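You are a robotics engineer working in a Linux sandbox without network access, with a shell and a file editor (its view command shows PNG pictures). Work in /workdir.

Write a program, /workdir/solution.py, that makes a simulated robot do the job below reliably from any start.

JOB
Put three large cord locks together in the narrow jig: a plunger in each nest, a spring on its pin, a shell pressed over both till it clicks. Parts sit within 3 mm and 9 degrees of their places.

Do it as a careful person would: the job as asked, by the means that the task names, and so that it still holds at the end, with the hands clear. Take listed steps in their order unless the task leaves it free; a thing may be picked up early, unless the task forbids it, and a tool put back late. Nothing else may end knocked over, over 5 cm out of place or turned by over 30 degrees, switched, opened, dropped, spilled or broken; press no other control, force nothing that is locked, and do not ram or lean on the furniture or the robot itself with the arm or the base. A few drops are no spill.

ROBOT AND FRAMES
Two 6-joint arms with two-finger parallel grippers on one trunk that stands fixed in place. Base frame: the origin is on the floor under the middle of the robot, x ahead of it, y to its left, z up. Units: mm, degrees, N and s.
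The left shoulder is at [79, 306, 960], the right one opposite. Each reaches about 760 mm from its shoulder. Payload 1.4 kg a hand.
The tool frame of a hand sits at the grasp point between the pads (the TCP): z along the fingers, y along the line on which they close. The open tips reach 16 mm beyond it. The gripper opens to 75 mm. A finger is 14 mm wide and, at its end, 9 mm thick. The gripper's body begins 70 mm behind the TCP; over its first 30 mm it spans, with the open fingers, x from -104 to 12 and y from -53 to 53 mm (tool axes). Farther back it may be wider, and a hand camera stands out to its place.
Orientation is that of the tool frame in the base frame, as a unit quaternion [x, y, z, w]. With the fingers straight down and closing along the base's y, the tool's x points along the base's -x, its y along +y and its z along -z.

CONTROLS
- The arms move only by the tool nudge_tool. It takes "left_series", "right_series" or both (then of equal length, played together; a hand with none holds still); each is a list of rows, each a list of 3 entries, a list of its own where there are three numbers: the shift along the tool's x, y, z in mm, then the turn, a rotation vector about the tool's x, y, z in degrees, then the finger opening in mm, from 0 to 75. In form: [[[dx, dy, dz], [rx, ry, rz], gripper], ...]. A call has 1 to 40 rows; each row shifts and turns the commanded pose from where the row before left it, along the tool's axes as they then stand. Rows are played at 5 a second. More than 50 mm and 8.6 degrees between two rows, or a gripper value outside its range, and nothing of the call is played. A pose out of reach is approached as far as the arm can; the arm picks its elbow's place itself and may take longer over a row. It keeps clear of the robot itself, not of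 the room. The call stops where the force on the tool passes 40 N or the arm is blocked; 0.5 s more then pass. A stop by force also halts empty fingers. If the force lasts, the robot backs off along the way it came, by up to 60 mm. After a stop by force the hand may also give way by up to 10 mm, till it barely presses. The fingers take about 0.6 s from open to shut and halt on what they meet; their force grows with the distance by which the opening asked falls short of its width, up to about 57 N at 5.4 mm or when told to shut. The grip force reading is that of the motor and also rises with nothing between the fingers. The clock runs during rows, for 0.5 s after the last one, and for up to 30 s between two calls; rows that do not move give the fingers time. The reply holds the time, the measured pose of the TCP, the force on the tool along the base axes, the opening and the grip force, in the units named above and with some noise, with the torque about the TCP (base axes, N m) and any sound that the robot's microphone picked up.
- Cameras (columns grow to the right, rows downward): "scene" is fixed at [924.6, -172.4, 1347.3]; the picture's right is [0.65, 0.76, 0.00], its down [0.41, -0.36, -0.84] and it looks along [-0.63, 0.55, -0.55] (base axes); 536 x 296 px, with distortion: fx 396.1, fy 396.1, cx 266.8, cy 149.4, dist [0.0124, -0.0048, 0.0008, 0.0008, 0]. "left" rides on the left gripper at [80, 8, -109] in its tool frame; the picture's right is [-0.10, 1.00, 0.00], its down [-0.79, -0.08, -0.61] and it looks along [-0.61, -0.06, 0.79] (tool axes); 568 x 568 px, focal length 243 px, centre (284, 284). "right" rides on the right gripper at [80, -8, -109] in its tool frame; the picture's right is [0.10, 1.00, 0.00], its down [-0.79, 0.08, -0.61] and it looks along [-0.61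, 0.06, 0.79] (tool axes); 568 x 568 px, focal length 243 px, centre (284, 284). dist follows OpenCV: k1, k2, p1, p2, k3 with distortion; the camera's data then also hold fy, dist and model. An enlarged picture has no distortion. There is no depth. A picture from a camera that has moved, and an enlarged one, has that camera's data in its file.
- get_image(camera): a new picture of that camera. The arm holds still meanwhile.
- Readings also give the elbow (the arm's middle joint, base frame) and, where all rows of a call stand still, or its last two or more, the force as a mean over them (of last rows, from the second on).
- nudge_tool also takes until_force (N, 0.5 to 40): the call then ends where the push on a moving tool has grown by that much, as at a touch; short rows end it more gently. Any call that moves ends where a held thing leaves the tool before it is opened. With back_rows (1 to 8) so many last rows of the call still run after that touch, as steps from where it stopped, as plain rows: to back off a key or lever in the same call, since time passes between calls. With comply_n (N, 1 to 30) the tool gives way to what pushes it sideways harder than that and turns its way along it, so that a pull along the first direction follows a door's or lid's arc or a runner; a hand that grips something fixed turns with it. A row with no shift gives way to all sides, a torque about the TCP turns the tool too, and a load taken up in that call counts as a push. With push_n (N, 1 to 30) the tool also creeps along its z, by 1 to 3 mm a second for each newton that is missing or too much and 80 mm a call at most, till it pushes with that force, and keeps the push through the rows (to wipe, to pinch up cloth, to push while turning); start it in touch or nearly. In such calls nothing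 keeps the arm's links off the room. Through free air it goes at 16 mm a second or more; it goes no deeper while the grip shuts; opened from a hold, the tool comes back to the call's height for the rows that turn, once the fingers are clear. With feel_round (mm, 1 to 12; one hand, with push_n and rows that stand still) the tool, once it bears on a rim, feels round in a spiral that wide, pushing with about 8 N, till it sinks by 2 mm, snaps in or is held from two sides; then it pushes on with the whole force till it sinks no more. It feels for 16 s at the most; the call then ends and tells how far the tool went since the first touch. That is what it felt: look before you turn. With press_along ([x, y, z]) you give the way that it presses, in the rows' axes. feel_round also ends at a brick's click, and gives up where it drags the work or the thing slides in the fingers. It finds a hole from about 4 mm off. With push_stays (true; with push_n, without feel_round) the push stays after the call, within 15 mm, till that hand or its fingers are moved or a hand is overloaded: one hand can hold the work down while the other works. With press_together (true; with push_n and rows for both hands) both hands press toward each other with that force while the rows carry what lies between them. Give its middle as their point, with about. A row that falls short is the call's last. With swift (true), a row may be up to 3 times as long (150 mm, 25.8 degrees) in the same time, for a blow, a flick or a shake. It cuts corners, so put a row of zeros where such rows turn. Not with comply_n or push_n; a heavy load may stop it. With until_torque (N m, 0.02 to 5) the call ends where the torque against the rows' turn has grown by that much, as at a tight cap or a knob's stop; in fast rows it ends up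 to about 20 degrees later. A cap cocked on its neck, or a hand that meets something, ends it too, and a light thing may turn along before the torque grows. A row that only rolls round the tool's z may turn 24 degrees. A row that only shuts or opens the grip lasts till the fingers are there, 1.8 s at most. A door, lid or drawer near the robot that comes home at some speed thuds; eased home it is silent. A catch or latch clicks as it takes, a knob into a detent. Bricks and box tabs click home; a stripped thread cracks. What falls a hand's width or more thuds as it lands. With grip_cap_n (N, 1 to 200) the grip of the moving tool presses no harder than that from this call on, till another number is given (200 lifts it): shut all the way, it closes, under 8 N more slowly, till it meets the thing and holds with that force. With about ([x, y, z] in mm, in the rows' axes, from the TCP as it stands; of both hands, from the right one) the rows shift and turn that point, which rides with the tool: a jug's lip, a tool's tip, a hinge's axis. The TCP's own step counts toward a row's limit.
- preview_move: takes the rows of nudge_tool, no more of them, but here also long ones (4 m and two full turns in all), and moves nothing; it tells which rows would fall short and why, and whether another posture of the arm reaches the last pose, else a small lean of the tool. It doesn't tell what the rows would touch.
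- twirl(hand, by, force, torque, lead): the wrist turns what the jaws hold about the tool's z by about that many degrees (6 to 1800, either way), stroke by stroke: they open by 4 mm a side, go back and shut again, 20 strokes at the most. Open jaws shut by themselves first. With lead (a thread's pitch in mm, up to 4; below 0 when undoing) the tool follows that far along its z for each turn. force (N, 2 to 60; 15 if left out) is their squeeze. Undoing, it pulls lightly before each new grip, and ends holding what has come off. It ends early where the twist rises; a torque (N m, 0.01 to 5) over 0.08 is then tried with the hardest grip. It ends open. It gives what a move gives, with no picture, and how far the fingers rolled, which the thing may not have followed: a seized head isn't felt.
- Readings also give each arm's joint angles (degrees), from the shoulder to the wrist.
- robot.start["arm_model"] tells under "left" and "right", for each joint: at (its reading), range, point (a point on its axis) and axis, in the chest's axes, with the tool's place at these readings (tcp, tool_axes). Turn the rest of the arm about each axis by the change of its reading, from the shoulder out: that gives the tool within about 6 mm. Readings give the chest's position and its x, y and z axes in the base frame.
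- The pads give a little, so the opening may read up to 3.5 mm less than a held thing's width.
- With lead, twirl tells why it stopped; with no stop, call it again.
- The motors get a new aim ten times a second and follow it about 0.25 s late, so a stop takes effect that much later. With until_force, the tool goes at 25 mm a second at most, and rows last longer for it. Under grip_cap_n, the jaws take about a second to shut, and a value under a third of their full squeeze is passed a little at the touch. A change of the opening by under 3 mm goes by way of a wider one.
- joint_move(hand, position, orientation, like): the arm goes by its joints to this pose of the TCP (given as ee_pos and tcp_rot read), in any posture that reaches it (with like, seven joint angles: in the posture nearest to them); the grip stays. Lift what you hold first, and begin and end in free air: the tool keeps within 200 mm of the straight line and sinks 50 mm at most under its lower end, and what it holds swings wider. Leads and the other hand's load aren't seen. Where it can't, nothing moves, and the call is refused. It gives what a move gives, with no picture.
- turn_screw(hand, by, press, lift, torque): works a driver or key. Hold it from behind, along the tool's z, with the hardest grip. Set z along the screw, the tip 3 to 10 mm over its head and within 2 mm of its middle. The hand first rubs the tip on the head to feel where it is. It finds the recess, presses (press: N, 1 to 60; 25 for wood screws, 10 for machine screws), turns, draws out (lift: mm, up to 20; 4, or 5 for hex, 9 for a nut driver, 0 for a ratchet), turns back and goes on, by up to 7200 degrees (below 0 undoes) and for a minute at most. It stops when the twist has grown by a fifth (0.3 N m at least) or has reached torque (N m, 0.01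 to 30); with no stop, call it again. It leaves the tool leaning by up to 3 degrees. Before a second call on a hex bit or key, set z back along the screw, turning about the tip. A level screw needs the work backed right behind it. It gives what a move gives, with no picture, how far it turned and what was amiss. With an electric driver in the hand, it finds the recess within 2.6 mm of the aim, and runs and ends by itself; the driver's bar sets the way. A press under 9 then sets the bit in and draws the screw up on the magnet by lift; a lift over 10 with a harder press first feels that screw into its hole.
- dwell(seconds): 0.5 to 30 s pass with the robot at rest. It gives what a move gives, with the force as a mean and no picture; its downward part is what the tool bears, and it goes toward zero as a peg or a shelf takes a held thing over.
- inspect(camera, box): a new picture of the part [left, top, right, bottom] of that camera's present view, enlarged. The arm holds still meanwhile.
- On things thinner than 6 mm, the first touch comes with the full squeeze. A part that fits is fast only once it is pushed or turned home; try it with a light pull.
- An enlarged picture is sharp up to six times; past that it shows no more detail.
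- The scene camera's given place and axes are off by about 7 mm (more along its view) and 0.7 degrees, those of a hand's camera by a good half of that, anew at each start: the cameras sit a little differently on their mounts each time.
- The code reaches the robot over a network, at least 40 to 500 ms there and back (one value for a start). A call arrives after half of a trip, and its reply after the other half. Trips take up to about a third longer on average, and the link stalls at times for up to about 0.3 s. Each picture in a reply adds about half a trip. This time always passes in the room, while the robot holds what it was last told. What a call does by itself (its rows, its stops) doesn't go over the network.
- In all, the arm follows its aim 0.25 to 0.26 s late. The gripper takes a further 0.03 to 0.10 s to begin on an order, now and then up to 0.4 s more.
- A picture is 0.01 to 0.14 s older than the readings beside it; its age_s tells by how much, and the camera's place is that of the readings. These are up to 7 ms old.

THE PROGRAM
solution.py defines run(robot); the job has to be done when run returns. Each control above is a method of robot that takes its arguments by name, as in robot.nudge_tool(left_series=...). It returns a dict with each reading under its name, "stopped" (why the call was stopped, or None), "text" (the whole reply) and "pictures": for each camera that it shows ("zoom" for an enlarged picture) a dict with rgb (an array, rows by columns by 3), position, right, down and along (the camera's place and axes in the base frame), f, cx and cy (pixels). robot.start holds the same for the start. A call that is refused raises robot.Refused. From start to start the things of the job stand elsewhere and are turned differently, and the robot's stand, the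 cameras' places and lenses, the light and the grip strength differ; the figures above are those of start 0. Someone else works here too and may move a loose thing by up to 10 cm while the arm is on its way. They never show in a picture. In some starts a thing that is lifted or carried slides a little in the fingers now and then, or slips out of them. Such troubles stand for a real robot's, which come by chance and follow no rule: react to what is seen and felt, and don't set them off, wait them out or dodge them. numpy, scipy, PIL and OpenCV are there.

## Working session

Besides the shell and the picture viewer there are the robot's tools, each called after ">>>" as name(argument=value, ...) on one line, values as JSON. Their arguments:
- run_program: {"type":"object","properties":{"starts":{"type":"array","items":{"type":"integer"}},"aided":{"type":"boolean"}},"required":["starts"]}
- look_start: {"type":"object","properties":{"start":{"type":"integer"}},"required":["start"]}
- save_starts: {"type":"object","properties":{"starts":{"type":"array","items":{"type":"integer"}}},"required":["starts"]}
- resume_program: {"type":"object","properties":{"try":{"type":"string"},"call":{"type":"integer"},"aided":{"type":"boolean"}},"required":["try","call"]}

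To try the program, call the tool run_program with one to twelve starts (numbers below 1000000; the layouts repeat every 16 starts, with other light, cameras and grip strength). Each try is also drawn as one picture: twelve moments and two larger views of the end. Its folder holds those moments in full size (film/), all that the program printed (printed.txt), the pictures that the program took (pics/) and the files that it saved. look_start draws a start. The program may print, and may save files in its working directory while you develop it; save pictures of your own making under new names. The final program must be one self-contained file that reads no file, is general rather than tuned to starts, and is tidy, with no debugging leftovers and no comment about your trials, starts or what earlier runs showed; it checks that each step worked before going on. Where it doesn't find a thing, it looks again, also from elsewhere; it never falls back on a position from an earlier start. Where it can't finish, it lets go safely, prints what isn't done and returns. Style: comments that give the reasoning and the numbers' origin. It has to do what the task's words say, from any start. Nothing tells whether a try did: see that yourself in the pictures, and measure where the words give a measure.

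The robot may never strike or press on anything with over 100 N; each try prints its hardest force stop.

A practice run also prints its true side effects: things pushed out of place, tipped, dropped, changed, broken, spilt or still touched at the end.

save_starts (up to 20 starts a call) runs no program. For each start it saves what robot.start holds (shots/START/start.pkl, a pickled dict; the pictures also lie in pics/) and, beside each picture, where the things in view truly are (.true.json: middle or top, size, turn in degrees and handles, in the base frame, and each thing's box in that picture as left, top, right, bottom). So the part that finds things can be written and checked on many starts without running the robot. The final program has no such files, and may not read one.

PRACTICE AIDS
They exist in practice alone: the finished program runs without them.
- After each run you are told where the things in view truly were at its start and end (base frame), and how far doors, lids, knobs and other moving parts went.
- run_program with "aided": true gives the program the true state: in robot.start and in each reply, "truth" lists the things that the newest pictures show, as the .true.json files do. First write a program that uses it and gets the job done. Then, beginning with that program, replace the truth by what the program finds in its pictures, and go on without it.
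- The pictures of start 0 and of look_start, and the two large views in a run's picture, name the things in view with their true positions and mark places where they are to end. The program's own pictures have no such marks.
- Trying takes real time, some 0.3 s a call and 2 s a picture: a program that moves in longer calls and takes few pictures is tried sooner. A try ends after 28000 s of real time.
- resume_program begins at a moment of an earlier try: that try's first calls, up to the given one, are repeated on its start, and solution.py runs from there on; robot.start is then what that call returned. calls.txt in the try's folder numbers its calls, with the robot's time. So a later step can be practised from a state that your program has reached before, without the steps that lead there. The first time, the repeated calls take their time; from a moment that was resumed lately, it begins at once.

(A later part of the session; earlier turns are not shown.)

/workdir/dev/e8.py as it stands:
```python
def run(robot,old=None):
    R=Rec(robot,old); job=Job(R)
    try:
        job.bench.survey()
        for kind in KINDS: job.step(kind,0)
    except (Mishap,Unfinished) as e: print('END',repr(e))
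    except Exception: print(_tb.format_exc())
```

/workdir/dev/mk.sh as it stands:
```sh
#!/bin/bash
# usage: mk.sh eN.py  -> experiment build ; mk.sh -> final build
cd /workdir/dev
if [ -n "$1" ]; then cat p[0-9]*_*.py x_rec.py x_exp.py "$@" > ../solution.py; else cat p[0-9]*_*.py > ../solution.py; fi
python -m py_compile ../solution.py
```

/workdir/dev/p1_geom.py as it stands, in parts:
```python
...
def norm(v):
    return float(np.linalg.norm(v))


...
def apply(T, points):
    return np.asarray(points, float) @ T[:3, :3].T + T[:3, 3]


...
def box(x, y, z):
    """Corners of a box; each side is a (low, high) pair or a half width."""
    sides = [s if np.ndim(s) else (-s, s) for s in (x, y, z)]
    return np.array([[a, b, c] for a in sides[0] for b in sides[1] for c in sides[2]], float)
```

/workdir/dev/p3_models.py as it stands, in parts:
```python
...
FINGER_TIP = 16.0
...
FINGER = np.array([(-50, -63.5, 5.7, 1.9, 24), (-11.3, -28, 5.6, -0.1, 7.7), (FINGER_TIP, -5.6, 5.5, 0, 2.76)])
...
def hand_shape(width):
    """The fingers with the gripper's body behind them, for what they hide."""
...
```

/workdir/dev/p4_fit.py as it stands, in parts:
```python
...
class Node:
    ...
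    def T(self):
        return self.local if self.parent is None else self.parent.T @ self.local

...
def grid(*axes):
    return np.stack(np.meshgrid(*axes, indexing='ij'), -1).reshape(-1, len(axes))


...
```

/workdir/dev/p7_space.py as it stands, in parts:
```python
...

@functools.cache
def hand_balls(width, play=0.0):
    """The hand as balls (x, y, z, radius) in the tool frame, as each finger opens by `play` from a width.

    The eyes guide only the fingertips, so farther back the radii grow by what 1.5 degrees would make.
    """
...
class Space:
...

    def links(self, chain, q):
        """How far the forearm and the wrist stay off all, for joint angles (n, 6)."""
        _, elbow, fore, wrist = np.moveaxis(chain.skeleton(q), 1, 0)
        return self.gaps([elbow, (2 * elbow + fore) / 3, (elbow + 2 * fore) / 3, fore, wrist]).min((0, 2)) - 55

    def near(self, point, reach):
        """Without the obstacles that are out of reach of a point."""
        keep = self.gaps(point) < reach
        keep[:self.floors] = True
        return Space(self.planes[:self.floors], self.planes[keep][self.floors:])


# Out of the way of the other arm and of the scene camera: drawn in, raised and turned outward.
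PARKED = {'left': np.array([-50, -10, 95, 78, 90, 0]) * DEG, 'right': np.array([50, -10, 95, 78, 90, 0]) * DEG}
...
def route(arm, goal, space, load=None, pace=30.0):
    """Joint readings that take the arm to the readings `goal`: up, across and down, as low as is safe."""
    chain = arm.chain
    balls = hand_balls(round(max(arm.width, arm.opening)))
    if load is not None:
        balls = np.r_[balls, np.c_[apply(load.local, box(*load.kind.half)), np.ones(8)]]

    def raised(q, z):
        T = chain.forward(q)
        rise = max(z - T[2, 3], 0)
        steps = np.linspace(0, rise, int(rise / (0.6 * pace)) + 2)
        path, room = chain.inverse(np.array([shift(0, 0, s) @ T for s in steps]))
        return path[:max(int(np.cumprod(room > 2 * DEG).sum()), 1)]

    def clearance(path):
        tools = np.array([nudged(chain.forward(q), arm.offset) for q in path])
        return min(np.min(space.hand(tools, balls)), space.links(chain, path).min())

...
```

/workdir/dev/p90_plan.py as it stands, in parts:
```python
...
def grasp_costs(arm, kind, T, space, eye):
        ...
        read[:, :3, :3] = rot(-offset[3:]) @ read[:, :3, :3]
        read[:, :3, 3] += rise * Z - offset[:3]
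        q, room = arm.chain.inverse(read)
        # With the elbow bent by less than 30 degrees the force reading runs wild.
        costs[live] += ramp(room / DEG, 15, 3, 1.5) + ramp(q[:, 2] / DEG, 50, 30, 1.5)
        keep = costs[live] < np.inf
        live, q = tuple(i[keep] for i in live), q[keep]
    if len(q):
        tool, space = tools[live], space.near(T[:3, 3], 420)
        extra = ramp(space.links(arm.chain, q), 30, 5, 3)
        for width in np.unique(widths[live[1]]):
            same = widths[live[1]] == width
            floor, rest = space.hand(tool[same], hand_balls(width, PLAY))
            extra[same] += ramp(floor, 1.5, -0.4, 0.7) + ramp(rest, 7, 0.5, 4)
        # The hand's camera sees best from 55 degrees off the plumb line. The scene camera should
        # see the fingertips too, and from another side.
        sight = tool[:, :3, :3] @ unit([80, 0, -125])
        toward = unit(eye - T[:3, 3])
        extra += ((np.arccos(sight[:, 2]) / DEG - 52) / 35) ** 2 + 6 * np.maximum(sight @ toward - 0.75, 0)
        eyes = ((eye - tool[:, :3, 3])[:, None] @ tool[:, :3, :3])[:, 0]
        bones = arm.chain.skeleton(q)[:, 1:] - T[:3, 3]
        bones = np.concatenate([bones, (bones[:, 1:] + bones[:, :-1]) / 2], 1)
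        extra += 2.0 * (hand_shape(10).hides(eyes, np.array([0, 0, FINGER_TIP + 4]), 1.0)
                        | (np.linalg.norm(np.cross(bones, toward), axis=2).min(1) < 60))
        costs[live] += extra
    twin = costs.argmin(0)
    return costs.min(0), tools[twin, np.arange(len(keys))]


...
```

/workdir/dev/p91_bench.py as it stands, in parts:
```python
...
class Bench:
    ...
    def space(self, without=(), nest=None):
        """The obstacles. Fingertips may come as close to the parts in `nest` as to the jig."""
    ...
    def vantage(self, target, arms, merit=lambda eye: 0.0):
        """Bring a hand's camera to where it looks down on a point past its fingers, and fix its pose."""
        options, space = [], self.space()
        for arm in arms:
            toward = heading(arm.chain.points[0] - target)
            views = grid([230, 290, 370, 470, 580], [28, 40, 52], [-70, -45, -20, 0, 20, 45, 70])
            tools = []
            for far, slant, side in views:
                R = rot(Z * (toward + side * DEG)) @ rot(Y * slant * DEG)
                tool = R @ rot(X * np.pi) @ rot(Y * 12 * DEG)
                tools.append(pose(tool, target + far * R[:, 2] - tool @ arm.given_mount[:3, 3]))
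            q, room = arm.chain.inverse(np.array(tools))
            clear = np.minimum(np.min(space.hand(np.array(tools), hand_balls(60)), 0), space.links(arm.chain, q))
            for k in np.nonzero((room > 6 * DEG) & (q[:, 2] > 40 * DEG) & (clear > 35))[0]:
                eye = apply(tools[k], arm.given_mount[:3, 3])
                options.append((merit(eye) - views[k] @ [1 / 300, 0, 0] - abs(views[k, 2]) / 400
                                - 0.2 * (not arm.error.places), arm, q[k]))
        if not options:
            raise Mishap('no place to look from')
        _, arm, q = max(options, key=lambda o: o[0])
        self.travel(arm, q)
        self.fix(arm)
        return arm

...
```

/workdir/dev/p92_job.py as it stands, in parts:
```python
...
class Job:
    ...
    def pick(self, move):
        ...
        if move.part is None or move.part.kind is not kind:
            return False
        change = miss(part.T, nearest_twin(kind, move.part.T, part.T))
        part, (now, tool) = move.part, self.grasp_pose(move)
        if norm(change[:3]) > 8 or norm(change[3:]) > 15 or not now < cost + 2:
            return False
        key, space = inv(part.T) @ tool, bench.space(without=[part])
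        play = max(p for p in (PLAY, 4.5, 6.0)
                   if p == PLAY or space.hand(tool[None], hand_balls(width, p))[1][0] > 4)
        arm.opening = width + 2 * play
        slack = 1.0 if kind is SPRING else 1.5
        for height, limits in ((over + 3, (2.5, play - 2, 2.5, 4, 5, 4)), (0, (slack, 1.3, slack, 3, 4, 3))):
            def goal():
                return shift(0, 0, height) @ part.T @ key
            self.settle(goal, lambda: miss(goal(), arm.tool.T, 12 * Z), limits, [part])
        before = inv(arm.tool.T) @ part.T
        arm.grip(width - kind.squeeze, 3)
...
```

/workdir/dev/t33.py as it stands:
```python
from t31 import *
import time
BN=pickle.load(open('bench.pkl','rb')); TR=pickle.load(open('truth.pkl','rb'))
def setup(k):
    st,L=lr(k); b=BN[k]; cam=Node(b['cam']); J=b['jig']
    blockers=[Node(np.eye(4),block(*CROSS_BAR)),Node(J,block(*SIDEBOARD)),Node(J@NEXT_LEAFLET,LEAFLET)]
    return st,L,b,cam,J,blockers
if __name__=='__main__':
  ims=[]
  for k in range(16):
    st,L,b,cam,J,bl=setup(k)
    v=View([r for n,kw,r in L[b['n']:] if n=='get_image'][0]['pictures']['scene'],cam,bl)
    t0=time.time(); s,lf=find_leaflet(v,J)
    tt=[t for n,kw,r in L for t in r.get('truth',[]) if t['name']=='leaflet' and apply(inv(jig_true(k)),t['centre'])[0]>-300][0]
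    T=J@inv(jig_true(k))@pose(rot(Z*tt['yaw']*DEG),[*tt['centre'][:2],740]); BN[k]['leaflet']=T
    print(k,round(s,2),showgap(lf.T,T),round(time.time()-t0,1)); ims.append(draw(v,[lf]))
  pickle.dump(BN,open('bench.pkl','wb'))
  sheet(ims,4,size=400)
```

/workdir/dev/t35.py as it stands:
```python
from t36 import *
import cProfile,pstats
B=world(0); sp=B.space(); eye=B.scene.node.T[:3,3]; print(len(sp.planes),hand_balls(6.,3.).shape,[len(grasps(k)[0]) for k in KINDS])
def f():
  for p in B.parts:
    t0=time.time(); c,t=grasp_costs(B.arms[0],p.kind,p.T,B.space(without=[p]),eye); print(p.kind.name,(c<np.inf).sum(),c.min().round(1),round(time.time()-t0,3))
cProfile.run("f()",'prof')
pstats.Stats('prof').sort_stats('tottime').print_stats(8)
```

```bash
cd /workdir/dev; export OMP_NUM_THREADS=1; python - <<'E'
s=open('p7_space.py').read()
a=s.index("@functools.cache\ndef hand_balls"); b=s.index("    def links(self")
s=s[:a]+'''def cluster(points, radii):
    """Balls, with the middle and the radius of one that holds them all."""
    points = np.asarray(points, float)
    middle = (points.min(0) + points.max(0)) / 2
    return points, np.broadcast_to(radii, len(points)), middle, (np.linalg.norm(points - middle, axis=1) + radii).max()


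@functools.cache
def hand_balls(width, play=0.0):
    """The hand as clusters of balls, fingertips first, as each finger opens by `play` from a width.

    The eyes guide only the fingertips, so farther back the radii grow by what 1.5 degrees would make.
    """
    groups = []
    for stations in ((16, 14, 11.5, 9, 6, 3), (0, -4, -8, -11.3, -17), (-24, -31, -38, -44, -50)):
        points = []
        for z in stations:
            back, front, inner, outer = (np.interp(z, FINGER[:, 0], FINGER[:, k]) for k in range(1, 5))
            sides = width / 2 + np.unique([inner, inner + play, outer + play])
            points.append(grid(np.linspace(back, front, 3 if z > 5 else 5), np.r_[sides, -sides], [z]))
        groups.append(np.concatenate(points))
    for x in ((-104, -90, -75), (-60, -46, -32), (-17, -3, 12)):
        groups.append(np.r_[grid(x, np.linspace(-53, 53, 9), [-70]), grid(x[::2], [-53, 0, 53], [-100])])
    return [cluster(p, 0.026 * np.maximum(np.linalg.norm(p - FINGER_TIP * Z, axis=1) - 8, 0)) for p in groups] + [
        cluster([[80, 8, -109], [80, -8, -109], [55, 0, -112], [30, 0, -115]], [21, 21, 17, 17]),
        cluster([[-44, 0, z] for z in (-120, -150, -180)], 46)]


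class Space:
    """The room's obstacles as convex prisms. Floors are those that fingertips may come close to."""

    def __init__(self, floors, others):
        self.floors, self.planes = len(floors), np.array([*floors, *others])

    def gaps(self, points):
        """(..., 3) -> (..., obstacle): distance from each, a little low near its edges."""
        return functools.reduce(np.maximum, (points @ p[:, :3].T + p[:, 3] for p in self.planes.transpose(1, 0, 2)))

    def hand(self, tools, clusters, enough=8.0):
        """For tool poses (n, 4, 4): how far the fingertips stay off the floors, and all else off all.

        Distances beyond `enough` are given as that.
        """
        least = np.full((2, len(tools)), float(enough))
        for k, (points, radii, middle, reach) in enumerate(clusters):
            i, j = np.nonzero(self.gaps(tools[:, :3, :3] @ middle + tools[:, :3, 3]) < reach + enough)
            planes = self.planes[j] @ tools[i]
            gaps = functools.reduce(np.maximum, (p[:, :3] @ points.T + p[:, 3:] for p in planes.transpose(1, 0, 2)))
            np.minimum.at(least, (((j >= self.floors) | (k > 0)).astype(int), i), (gaps - radii).min(1))
        return least

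'''+s[b:]
a=s.index("    def near(self"); b=s.index("# Out of the way of the other arm")
s=s[:a].rstrip()+"\n\n\n"+s[b:]
s=s.replace("return self.gaps([elbow, (2 * elbow + fore) / 3, (elbow + 2 * fore) / 3, fore, wrist]).min((0, 2)) - 55","return self.gaps(np.array([elbow, (elbow + fore) / 2, (elbow + 3 * fore) / 4, fore, wrist])).min((0, 2)) - 55")
s=s.replace("balls = np.r_[balls, np.c_[apply(load.local, box(*load.kind.half)), np.ones(8)]]","balls = balls + [cluster(apply(load.local, box(*load.kind.half)), 1.0)]")
s=s.replace("np.min(space.hand(tools, balls))","space.hand(tools, balls, 15).min()")
open('p7_space.py','w').write(s)
s=open('p90_plan.py').read()
s=s.replace("tool, space = tools[live], space.near(T[:3, 3], 420)","tool = tools[live]")
s=s.replace("(hand_shape(10).hides","(BARE_HAND.hides").replace("\n\n\n@functools.cache\ndef grasps","\nBARE_HAND = hand_shape(10)\n\n\n@functools.cache\ndef grasps")
open('p90_plan.py','w').write(s)
s=open('p91_bench.py').read()
s=s.replace("np.min(space.hand(np.array(tools), hand_balls(60)), 0)","space.hand(np.array(tools), hand_balls(60), 40).min(0)")
open('p91_bench.py','w').write(s)
s=open('p92_job.py').read()
s=s.replace("hand_balls(width, p))[1][0] > 4","hand_balls(width, p))[1, 0] > 4")
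open('p92_job.py','w').write(s)
E
timeout 300 python t35.py | cut -c1-130
```

```text
Traceback (most recent call last):
  File "/workdir/dev/t35.py", line 3, in <module>
    B=world(0); sp=B.space(); eye=B.scene.node.T[:3,3]; print(len(sp.planes),hand_balls(6.,3.).shape,[len(grasps(k)[0]) for k in KINDS])
                                                                             ^^^^^^^^^^^^^^^^^^^^^^^
AttributeError: 'list' object has no attribute 'shape'
```

```bash
cd /workdir/dev; export OMP_NUM_THREADS=1; sed -i 's/hand_balls(6.,3.).shape,//' t35.py; timeout 300 python t35.py | cut -c1-130 | grep -v '^$'; (timeout 500 python -u t36.py 0 1 2 3 4 5 6 7 > o0.txt 2>&1 & timeout 500 python -u t36.py 8 9 10 11 12 13 14 15 > o8.txt 2>&1; wait); cat o0.txt o8.txt
```

```text
30 [1120, 200, 720]
plunger 21 3.8 0.048
plunger 57 0.1 0.031
spring 54 0.0 0.195
plunger 8 3.8 0.016
spring 40 0.0 0.326
shell 11 3.5 0.028
shell 19 2.0 0.045
shell 63 0.0 0.026
spring 68 0.0 0.094
Mon Dec 21 09:33:56 2026    prof
         48674 function calls in 0.811 seconds
   Ordered by: internal time
   List reduced from 176 to 8 due to restriction <8>
   ncalls  tottime  percall  cumtime  percall filename:lineno(function)
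      624    0.320    0.001    0.320    0.001 /workdir/dev/p7_space.py:74(<genexpr>)
      217    0.086    0.000    0.467    0.002 {built-in method _functools.reduce}
      678    0.060    0.000    0.060    0.000 /workdir/dev/p7_space.py:63(<genexpr>)
       13    0.059    0.005    0.523    0.040 /workdir/dev/p7_space.py:65(hand)
       27    0.033    0.001    0.068    0.003 /workdir/dev/p5_kin.py:62(inverse)
      897    0.031    0.000    0.031    0.000 {method 'reduce' of 'numpy.ufunc' objects}
        9    0.027    0.003    0.777    0.086 /workdir/dev/p90_plan.py:36(grasp_costs)
        9    0.015    0.002    0.021    0.002 /workdir/dev/p2_shape.py:48(hides)
0: pl0:ly 24/24 0.1+0.0 | sp0:ly 18/18 0.0+0.0 | sh0:ly 24/24 0.0+1.1 | pl1:lx 39/39 3.8+4.2 | pl2:lx -9/-9 4.4+4.2 [16s] | sp1:ly 18/18 0.0+0.0 | sp2:ly 18/18 0.0+0.0 | sh1:ly 27/27 2.0+1.2 | sh2:lx 30/30 3.6+4.4 | 
1: pl0:ly 33/33 0.2+0.2 | sp0:ly 18/18 0.0+0.0 | sh0:ly 24/24 0.0+1.1 | pl1:ly 33/33 2.2+0.2 | pl2:ly 36/36 2.2+0.2 | sp1:ly 24/24 0.0+0.0 | sp2:ly 51/51 5.6+5.3 [12s] | sh1:ly 33/33 0.2+1.3 | sh2:ly 36/36 2.9+1.4 | 
2: pl0:ly 36/36 0.2+0.2 | sp0:ly 18/18 0.0+0.0 | sh0:ly 18/18 0.0+1.1 | pl1:ly 18/18 2.0+0.0 | pl2:lx 36/36 1.7+4.0 | sp1:ly 30/30 0.1+0.1 |   NO PLAN spring 2 last 0.023084139320153095 [np.float64(inf)]
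sh1:ly 30/30 0.1+1.2 | sh2:ly 36/36 0.3+1.3 | 
3: pl0:rx 36/36 1.7+3.8 | sp0:ly 18/18 0.0+0.0 | sh0:ly 24/24 0.0+1.1 | pl1:rx 36/36 1.7+3.8 | pl2*:ry 51/-39 3.0+3.7 [26s] | pl2:ly 36/36 0.2+0.5 | sp1:ly 24/24 0.0+0.0 | sp2:ly 39/39 0.4+0.3 | sh1:ly 45/45 1.2+1.5 | sh2:rx 39/39 4.9+4.0 | 
4: pl0:ly 30/30 0.7+0.1 | sp0:ly 27/27 0.0+0.1 | sh0:ly 30/30 2.1+1.2 | pl1:ly 39/39 2.3+0.5 |   NO PLAN plunger 2 last inf [np.float64(3.9)]
sp1:ly 42/42 0.4+0.5 | sp2:ry 51/51 1.8+3.2 | sh1:ly 51/51 1.2+2.4 | sh2:rx 51/51 4.6+6.6 | 
5: pl0:ly 42/42 0.4+0.4 | sp0:ly 27/27 0.0+0.1 | sh0:ly 27/27 0.0+1.2 | pl1:ly 51/51 1.0+1.0 |   NO PLAN plunger 2 last inf [np.float64(inf)]
sp1:ly 39/39 0.3+0.3 |   NO PLAN spring 2 last 1.9265136919749875 [np.float64(inf)]
sh1*:ry 24/24 0.0+0.0 [12s] | sh1:ly 42/42 0.4+1.5 |   NO PLAN shell 2 last inf [np.float64(1.5)]

6: pl0:ly 21/21 2.0+0.0 | sp0:ly 21/21 0.0+0.0 | sh0:rx 30/30 1.8+3.7 | pl1:ly 33/33 2.7+0.2 | pl2*:ry 33/33 2.2+0.4 [22s] | pl2:rx 39/39 1.8+3.9 | sp1:ly 33/33 0.2+0.2 | sp2:ly 45/45 1.8+1.9 | sh1*:ry 33/33 2.2+0.2 [13s] | sh1:ly 33/33 0.2+1.3 | sh2*:rx 21/21 4.8+2.8 [14s] | sh2:rx -36/54 5.5+5.5 | 
7: pl0:ry 45/45 0.6+1.0 | sp0:ry 39/39 0.3+0.3 | sh0:ry 45/45 0.6+2.1 | pl1:ry 33/33 1.1+0.9 | pl2*:rx -24/66 9.1+5.0 [23s] | pl2:ry 27/27 2.0+0.2 | sp1:ry 33/33 0.2+0.2 | sp2:ry 30/30 1.2+0.1 | sh1:ry 39/39 2.3+1.5 | sh2:rx 27/27 3.5+3.7 | 
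8: pl0:ly 21/21 0.0+0.0 | sp0:ly 18/18 0.0+0.0 | sh0:ly 18/18 0.0+1.1 | pl1:ly 18/18 2.0+0.0 | pl2:rx 39/39 1.8+4.0 | sp1:ly 18/18 0.0+0.0 | sp2:ly 27/27 0.7+0.2 | sh1:ly 24/24 0.0+1.1 | sh2:rx 39/39 3.8+4.2 | 
9: pl0:ly 24/24 0.1+0.0 | sp0:ly 18/18 0.0+0.0 | sh0:ly 45/45 0.6+1.5 | pl1:ly 27/27 2.0+0.1 | pl2*:lx 36/-54 3.6+8.3 [19s] | pl2:ly 39/39 0.3+2.5 | sp1:ly 27/27 0.0+0.1 | sp2:ly 39/39 0.3+0.3 | sh1:lx 39/39 1.9+4.1 |   NO PLAN shell 2 last 2.1042380077219884 [np.float64(inf)]

10: pl0:ly 21/21 0.0+0.0 | sp0:ly 21/21 0.0+0.0 | sh0:rx 30/30 1.6+3.7 | pl1:ly 33/33 0.2+0.2 | pl2:rx 39/39 3.8+4.0 | sp1:ly 36/36 0.2+0.2 | sp2:ry 51/51 3.0+1.3 | sh1:rx 36/36 1.7+3.8 | sh2*:lz 6/6 2.8+4.8 [14s] | sh2:rx -36/54 5.8+5.5 | 
11: pl0:ly 27/27 2.0+2.1 | sp0:ly 21/21 0.0+1.2 | sh0:ly 30/30 1.4+3.2 | pl1:ly 24/24 2.0+2.3 | pl2:ly 27/27 2.2+2.4 | sp1:ly 18/18 1.3+0.8 | sp2:ly 9/9 1.2+1.1 | sh1:ly 36/36 2.9+3.3 | sh2*:lz 27/27 5.6+4.4 [15s] | sh2:lx 48/-42 5.5+5.9 [14s] | 
12: pl0:lx 27/27 1.5+3.6 | sp0:ly 30/30 0.1+0.2 | sh0:lx 27/27 1.5+3.7 | pl1:lx 33/33 3.7+3.7 |   NO PLAN plunger 2 last 4.024975063859126 [np.float64(inf)]
sp1:ly 36/36 0.2+0.2 | sp2:ly 42/42 0.5+0.5 | sh1:lx 33/33 3.7+3.7 | sh2*:lx 15/15 4.9+4.0 [13s] | sh2:lx -36/54 5.3+5.5 | 
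13: pl0:ly 18/18 0.0+0.0 | sp0:ly 18/18 0.0+0.0 | sh0:ly 36/36 0.2+1.3 | pl1:ly -6/-6 1.1+2.5 | pl2:lx -9/-9 4.4+4.2 [19s] | sp1:ly 18/18 0.0+0.0 | sp2:ly 33/33 2.8+0.8 | sh1:ly 18/18 2.0+1.1 | sh2:lx 27/27 1.5+3.4 | 
14: pl0:ly 27/27 0.0+0.0 | sp0:ly 18/18 0.0+0.0 | sh0:ly 18/18 0.0+1.1 | pl1:ly 39/39 0.7+0.3 | pl2*:ly 18/18 0.0+2.0 [19s] | pl2:ly -51/39 3.4+1.7 | sp1:ly 18/18 0.0+0.0 | sp2:ly 36/36 2.5+1.0 | sh1:ly 30/30 0.1+1.2 | sh2:ly 24/24 2.0+1.1 | 
15: pl0:ly 21/21 0.0+0.0 | sp0:ry 45/45 0.6+0.6 | sh0:ly 21/21 0.0+1.1 | pl1:ly 42/42 0.4+0.4 |   NO PLAN plunger 2 last 3.898543361339185 [np.float64(inf)]
sp1:ly 45/45 0.6+0.6 | sp2:ry 45/45 4.7+2.5 | sh1:ly 30/30 0.1+2.3 | sh2:rx 39/39 3.8+4.0 | 
```

```bash
cd /workdir/dev; ./mk.sh e8.py
```

```text
(no output)
```

>>> run_program(starts=[0])

```text
start 0: the program ran to its end; ended at 206 s after 143 calls; force stops 0; side effects: big shell2 is still touched; picture: runs/014_start0/film.png
truly, at the start (base frame, mm): large lock plunger middle [222.0, 362.0, 752.0], turned -124.0 degrees; large lock plunger middle [480.0, 336.0, 761.0], turned -63.0 degrees; large lock plunger middle [681.0, 369.0, 752.0], turned 119.0 degrees; large lock shell middle [612.0, 408.0, 754.0], turned -77.0 degrees; large lock shell middle [380.0, 417.0, 754.0], turned 70.0 degrees; large lock shell middle [412.0, 207.0, 754.0], turned 105.0 degrees; lock parts board middle [462.0, 328.0, 756.0], turned 0.0 degrees; leaflet middle [455.0, 608.0, 873.0], turned -2.0 degrees; buckle socket half middle [113.0, 328.0, 746.0], turned 2.0 degrees; buckle prong half middle [115.0, 234.0, 746.0], turned -8.0 degrees
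truly, at the end (base frame, mm): large lock plunger middle [222.0, 362.0, 752.0], turned -124.0 degrees; large lock spring middle [394.0, 465.0, 781.0], turned 167.0 degrees; large lock plunger middle [394.0, 465.0, 770.0], turned 0.0 degrees; large lock spring middle [453.0, 229.0, 748.0], turned 167.0 degrees; large lock plunger middle [681.0, 369.0, 752.0], turned 119.0 degrees; large lock spring middle [431.0, 408.0, 748.0], turned 160.0 degrees; large lock shell middle [612.0, 408.0, 754.0], turned -77.0 degrees; large lock shell middle [380.0, 417.0, 754.0], turned 70.0 degrees; large lock shell middle [394.0, 464.0, 798.0], turned -179.0 degrees; leaflet middle [455.0, 608.0, 873.0], turned -2.0 degrees; lock parts board middle [462.0, 328.0, 756.0], turned 0.0 degrees; buckle socket half middle [113.0, 328.0, 746.0], turned 2.0 degrees; buckle prong half middle [115.0, 234.0, 746.0], turned -8.0 degrees
```

```bash
cd /workdir/runs/014_start0; cut -c1-210 log.txt | sed 's/  */ /g'; cat > /workdir/dev/ws.py <<'E'
import sys,glob,cv2,numpy as np
run=glob.glob(f'/workdir/runs/{sys.argv[1]}*')[0]; fs=sorted(glob.glob(run+'/w*.jpg'))
want=[int(x) for x in sys.argv[2:]]
if len(want)==1 and want[0]<0: fs=fs[want[0]:]
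else: fs=[f for f in fs if int(f[-8:-4]) in want]
ims=[cv2.resize(cv2.imread(f),(760,380),interpolation=cv2.INTER_AREA) for f in fs]
if len(ims)%2: ims.append(ims[0]*0)
cv2.imwrite('/workdir/pics/m.png',np.vstack([np.hstack(ims[i:i+2]) for i in range(0,len(ims),2)]))
E
python /workdir/dev/ws.py 014 -6
```

```text
leaflet 1.0 [ -8.4 145.5 0. ] [-0. 0. -1.2]
 found shell [ -50.7 -258.9 14. ] [404. 205. 754.] up [0.1 0. 1. ] [0.95]
 found shell [151.4 -57.1 14. ] [605. 408. 754.] up [0.1 0. 1. ] [0.91]
 found shell [-82.4 -49. 14. ] [371. 415. 754.] up [-0.1 0. 1. ] [0.96]
 found plunger [-240.7 -104.1 11.4] [213. 359. 751.] up [-0. 0. 1.] [0.95]
 found plunger [219.8 -95.8 11.4] [673. 370. 751.] up [ 0. -0. 1.] [0.97]
 found plunger [ 18.1 -129.5 20.4] [472. 335. 760.] up [ 0. -0. 1.] [0.94]
 found spring [ 51.9 -284.1 8.4] [506. 181. 748.] up [0. 0. 1.] [1.]
 found spring [ -8.7 -237.3 8.4] [446. 227. 748.] up [-0. 0. 1.] [0.99]
 found spring [-30. -57.4 8.4] [424. 407. 748.] up [-0. 0. 1.] [0.99]
plunger 0: t=10 call 25 left cost 0.1 final True from [472. 335. 760.] axis [0. 1. 0.] along [ 0.41 0. -0.91] cpu 0.4
 fix left 0.96 [-11.1 -0.9 5. ] [ 0.7 -1.3 1.2]
 fix left 0.93 [ 0.2 3.5 -1.7] [0.4 0.3 0.2]
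 confirm 31 plunger (0.9603238118718673, 0.9294505959876627) [ 0.6 -0.6 0.5] [-0.2 0.2 -0.3]
 watch 34 - 0.90 0.61 0.91 0.93 | tool [ 0.1 -1. -0.8] [-0. -0.1 0. ] | plunger [ 0. -0. 0.] [-0.1 0.2 0. ]
 miss [-1.2 0.4 0.2 -0.6 0. 0.2] was 16.7 F [0.7, 0.8, 2.2]
 watch 37 - 0.90 0.58 0.91 0.83 | tool [ 0. -2.2 -0.4] [-0. -0. -0.2] | plunger [-0. 0. -0.] [-0.1 0.2 -0. ]
 miss [-1.8 0.2 0.6 -0.3 -0.1 0.3] was 16.7 F [-0.5, 0.0, 2.4]
 watch 40 - 0.90 0.61 0.93 0.84 | tool [-0.4 1.1 -0. ] [-0. -0. 0.1] | plunger [-0. 0. -0.] [ 0. 0.2 -0.1]
 miss [-0.7 -2.1 1.8 0.3 -0. 0.1] was 1.9 F [-6.1, -1.5, 1.1]
 watch 43 - 0.90 0.57 0.89 0.83 | tool [-0.2 -1.8 -0.8] [-0. 0.1 -0.2] | plunger [-0. 0. 0.] [ 0. -0. 0.]
 miss [-0.9 0.4 0.2 -0. -0.1 -0. ] was 2.9 F [-1.4, -0.8, -1.8]
 grip 5.6 25.0
 watch 47 - 0.90 0.65 0.99 0.67 | tool [-0.3 0.6 -1.5] [-0. 0.1 0.1] | plunger [ 0.2 -0.1 -0.4] [ 0.7 -0. 0.3]
 fix left 0.89 [-1. 0.6 -0.5] [-0.4 -0.1 0.2]
 watch 51 0.89 0.97 0.68 0.99 0.91 | tool [-0.5 0.5 -0.4] [-0.2 -0.1 -0.1] | plunger [-0.7 -0. 1.1] [-0.3 -0.2 -0.2]
 watch 54 0.92 0.98 0.64 0.95 0.95 | tool [-0.8 0.4 -0.2] [-0.1 0.1 0.2] | plunger [-0.3 -0. 0.5] [-0.1 -0.1 -0.1]
 miss [ 0.8 1.1 -0.7 -0.2 -0.6 0.3] was 11.9 F [0.0, -0.3, 1.7]
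 watch 57 0.92 0.98 0.64 0.95 0.95 | tool [-0.6 -0.1 -0.5] [-0. 0.1 0. ] | plunger [-0. 0. 0.1] [-0.1 -0. -0. ]
 miss [-1.1 0.1 -0.4 -0.4 -0. 0.2] was 1.4 F [0.6, 1.3, -3.5]
 watch 60 0.92 0.98 0.68 0.98 0.95 | tool [0.2 0.6 0.7] [ 0. -0.1 0. ] | plunger [-0. 0. 0.] [-0.1 -0.1 -0. ]
 miss [-1.5 -0.2 -0.4 -0.4 0. 0.2] was 1.2 F [-4.8, -2.1, 1.5]
 watch 63 0.92 0.98 0.64 0.95 0.95 | tool [-0. -0.2 0.1] [-0. 0. 0.] | plunger [-0. 0. 0.1] [-0.1 0. 0. ]
 miss [-0.9 -0.6 0. -0.3 0.1 0.1] was 1.6 F [-4.4, -1.9, 1.8]
 watch 66 0.87 0.96 0.62 0.91 0.95 | tool [-0.6 0.1 0.2] [-0.1 0.1 0.1] | plunger [-0.1 0. -0. ] [-0.1 0. -0. ]
 miss [-0.4 -0. 1.7 0. 0.3 0. ] was 10.6 F [0.7, 0.9, 3.4]
 watch 70 0.92 0.97 0.00 0.98 0.99 | tool [-0.8 0.1 -0.6] [-0.1 0.2 0. ] | plunger [ 0.8 0.5 -0.1] [-0.4 -0.8 0.2]
 seated [-0.3 0. -0.2 -0.3 -0.5 0.1]
spring 0: t=102 call 70 left cost 0.0 final True from [506. 181. 748.] axis [0. 1. 0.] along [ 0.31 0. -0.95] cpu 0.9
 fix left 0.9 [ 0.3 -1.7 -0.4] [ 0.2 -0.3 0.2]
 confirm 74 spring (np.float64(0.9953936753040689), np.float64(0.9924611912234912)) [ 0.3 -0. 0.3] [ 0. -0.1 4.1]
 watch 77 - - 0.60 1.00 1.00 | tool [-0.1 -0.7 -0.5] [-0. 0.1 -0. ] | spring [-0.1 0.1 0. ] [ 0.1 0. -3.5]
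 miss [-1. -0.5 -0.2 -1.1 -0.4 -3.2] was 14.9 F [-1.0, 0.1, 2.6]
 watch 80 - - 0.65 1.00 1.00 | tool [ 0.5 -0. 0.1] [0. 0.1 0. ] | spring [-0.1 -0. -0. ] [-0.1 -0.2 -1.4]
 miss [-0.8 0.8 -0.1 -0.4 0.2 -1.5] was 11.3 F [-1.1, -1.4, 2.7]
 grip 4.1 20.0
 watch 84 - - 0.71 - 1.00 | tool [ 0.7 0.1 -0.4] [0. 0. 0.] | spring [-1.2 -0. -0.3] [ 0. -4.3 -0. ]
 fix left 0.9 [0.4 0.8 0.1] [-0. -0.1 0.1]
 watch 88 0.93 0.93 0.00 1.00 0.96 - 1.00 | tool [ 0. -0.4 -0.7] [-0.2 -0.1 0. ] | plunger [-0.1 -0.2 0. ] [-0.2 0.3 -0.3] | spring [ 0.1 -0. -0. ] [ 0.1 -0.6 -0. ]
 watch 91 0.90 0.96 0.00 0.99 0.95 0.94 0.91 | tool [0.2 0.5 0.8] [-0.1 -0.2 0.2] | plunger [ 0. -0.1 0. ] [-0.2 -0. -0. ] | spring [-0.4 0. 0.6] [ 0. -0. 0.]
 miss [-1.6 0. -0.2 0.2 0. -0. ] was 16.4 F [-0.5, 0.2, 2.4]
 watch 94 0.90 0.99 0.00 0.98 0.95 0.99 0.85 | tool [ 0.4 -1.7 -1. ] [-0.1 0. -0.2] | plunger [-0. -0. 0.] [-0.2 -0.1 0.1] | spring [-0. 0. 0.3] [0. 0.3 0. ]
 miss [-0.8 0.5 -0.1 -0.2 -0.2 -0.1] was 1.6 F [3.8, 1.6, -1.3]
 watch 97 0.90 1.00 0.00 0.99 0.96 1.00 0.90 | tool [0.1 0.2 0.5] [ 0.1 -0.1 -0. ] | plunger [-0. -0. -0.] [-0.1 -0.1 -0.1] | spring [-0. 0. 0.2] [-0.2 0.9 0.1]
 miss [ 0.2 0.9 -2.1 -1. -0.9 -0.1] was 1.1 F [-4.3, -2.2, 0.8]
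 watch 100 0.90 0.98 0.00 1.00 0.95 0.99 0.69 | tool [ 0.1 -0.5 -0.7] [-0. 0.1 -0. ] | plunger [ 0. -0. 0.] [-0. -0. 0.] | spring [ 0. -0. 0.2] [-0. 1. 0.]
 miss [ 0.1 -0.5 -0.1 -0.9 -1. -0.1] was 2.4 F [5.6, 2.4, -1.7]
 watch 103 0.91 0.98 0.00 0.95 0.87 - 0.94 | tool [ 0.6 -0.6 0.2] [-0. -0.2 -0. ] | plunger [ 0.6 -0.2 0.1] [0.9 0.9 0.4] | spring [-0.2 -0. -0.1] [-0.1 1.3 0. ]
 miss [-0.9 0.5 -1.1 0.3 -0.1 -0.7] was 9.8 F [0.7, -1.2, 1.8]
 watch 107 0.91 1.00 0.64 0.98 0.94 0.96 0.96 | tool [-0.6 1.2 -0.9] [0. 0.1 0.1] | plunger [-0.1 0.2 -0. ] [-0.5 -0.4 -0.2] | spring [-1.1 -0.2 -2.6] [-0.3 -0.8 -0. ]
 seated [-0.5 0.6 -1.9 0. 0.3 -0.5]
shell 0: t=149 call 107 left cost 0.6 final True from [404. 205. 754.] axis [0. 1. 0.] along [ 0.45 0. -0.89] cpu 0.2
 fix left 0.92 [-1.6 3. 0.6] [ 0. -0.1 -0. ]
 confirm 111 shell (0.9979771485156695, 0.9727694557039424) [ 0.2 -0.1 0.2] [ 3.4 1. -0.9]
 watch 114 - - 0.88 0.95 0.99 | tool [-0. 0.6 0.6] [ 0.1 -0. 0. ] | shell [-0.1 -0. -0. ] [ 1.1 0.4 -0.1]
 miss [ 0.6 -1.5 1.3 0.1 -1.2 -0.1] was 20.2 F [-4.2, 2.1, 1.9]
 watch 117 - - 0.82 0.96 0.80 | tool [-0.1 0.2 0.5] [ 0.1 -0. -0. ] | shell [-0.1 -0. 0. ] [ 0.4 0.1 -0.1]
 miss [-0.3 -0.9 0.1 -0.1 -0.2 -0.2] was 20.5 F [-2.2, 0.9, 2.6]
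 grip 11.6 56.7
 watch 121 - - 0.92 1.00 0.97 | tool [-0.8 -1.5 -0.5] [ 0.1 0.1 -0.1] | shell [ 0.5 0. -0.3] [0.4 0.2 0.1]
 fix left 0.92 [ 0.8 -0.5 -0.5] [ 0. -0. -0.]
 watch 125 0.86 0.97 0.59 0.99 0.96 0.93 0.62 0.00 0.93 | tool [-0.5 -0.1 0.2] [-0. 0. -0.1] | plunger [ 0.1 0.1 -0. ] [ 0.4 -0. 0.2] | spring [-0.3 0.4 0.5] [-1.7 -1.5 0.2] | shell [2.3 0.1 2.6] [
 watch 128 0.92 0.98 0.56 0.98 0.98 0.74 0.70 0.90 0.00 | tool [-0.6 0.9 -0.3] [0. 0. 0.1] | plunger [ 0. 0.1 -0. ] [-0. -0.2 0. ] | spring [-0.1 -0. 0. ] [-0.3 -0.4 0.3] | shell [-0.9 -0.1 3.1] [
 miss [-3.2 -0.9 -1.5 0. 0.4 0.1] was 12.2 F [0.3, 0.6, 3.5]
 watch 131 0.91 0.98 0.55 0.97 0.98 1.00 0.63 0.94 0.99 | tool [ 0.1 -1.4 -0.6] [-0.1 0.1 -0.2] | plunger [-0. 0. -0.] [ 0.1 -0.2 0.1] | spring [ 0. -0. -0.] [-0.3 -0.3 0.3] | shell [-0.8 -0.1 0.4] [-0.
 miss [-2.7 -0.3 0.1 0.1 3.1 -0. ] was 3.4 F [3.5, 0.8, -3.1]
 watch 134 0.93 0.99 0.60 0.98 0.98 0.97 - 0.94 0.99 | tool [0.4 0. 0.5] [ 0. -0.1 -0. ] | plunger [ 0. 0. -0.] [ 0.2 -0.1 0.1] | spring [0. 0. 0.] [-0. -0. 0.] | shell [-0. -0. 0.] [-0. -0.3 0.1]
 miss [-0.1 1.9 -0.9 0.4 -0. -0.5] was 1.1 F [-3.9, -2.9, 0.1]
 watch 137 0.92 0.99 0.56 0.97 0.98 1.00 0.70 0.93 0.99 | tool [ 0.1 -0.8 -0.7] [-0.1 0.1 -0.1] | plunger [ 0. -0. -0.] [-0.1 -0.1 -0.1] | spring [ 0.1 -0.2 0. ] [-1. -0.9 0. ] | shell [-0.1 -0. 0.2] [
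 miss [-0.5 -0.1 1.9 0. 0. -0.3] was 1.8 F [5.0, 2.4, -1.5]
 watch 140 0.92 0.98 0.56 0.97 0.98 0.90 0.75 0.93 1.00 | tool [-0.2 0.6 0.6] [-0. -0. 0.1] | plunger [ 0.1 0. -0. ] [-0.1 -0.1 -0. ] | spring [0. 0. 0.] [-0.2 -0.1 -0.1] | shell [ 0. 0. -0.] [-0. -
 miss [ 0.7 0.3 0.9 -0. -0. -0.2] was 2.0 F [0.5, 0.4, 3.2]
 watch 143 0.92 0.98 0.00 0.97 0.99 - - 0.93 0.98 | tool [ 0.1 -0.7 0.1] [-0. 0.1 -0.1] | plunger [ 0. 0. -0.] [0.1 0.1 0. ] | spring [0. 0. 0.] [0. 0. 0.] | shell [-0.1 0. 0.1] [-0.1 -0.1 -0. ]
 miss [ 1.1 0.7 0.3 0.3 -0.1 -0. ] was 9.9 F [-1.7, -1.2, 1.2]
END Mishap('a part is not where it should be')
```

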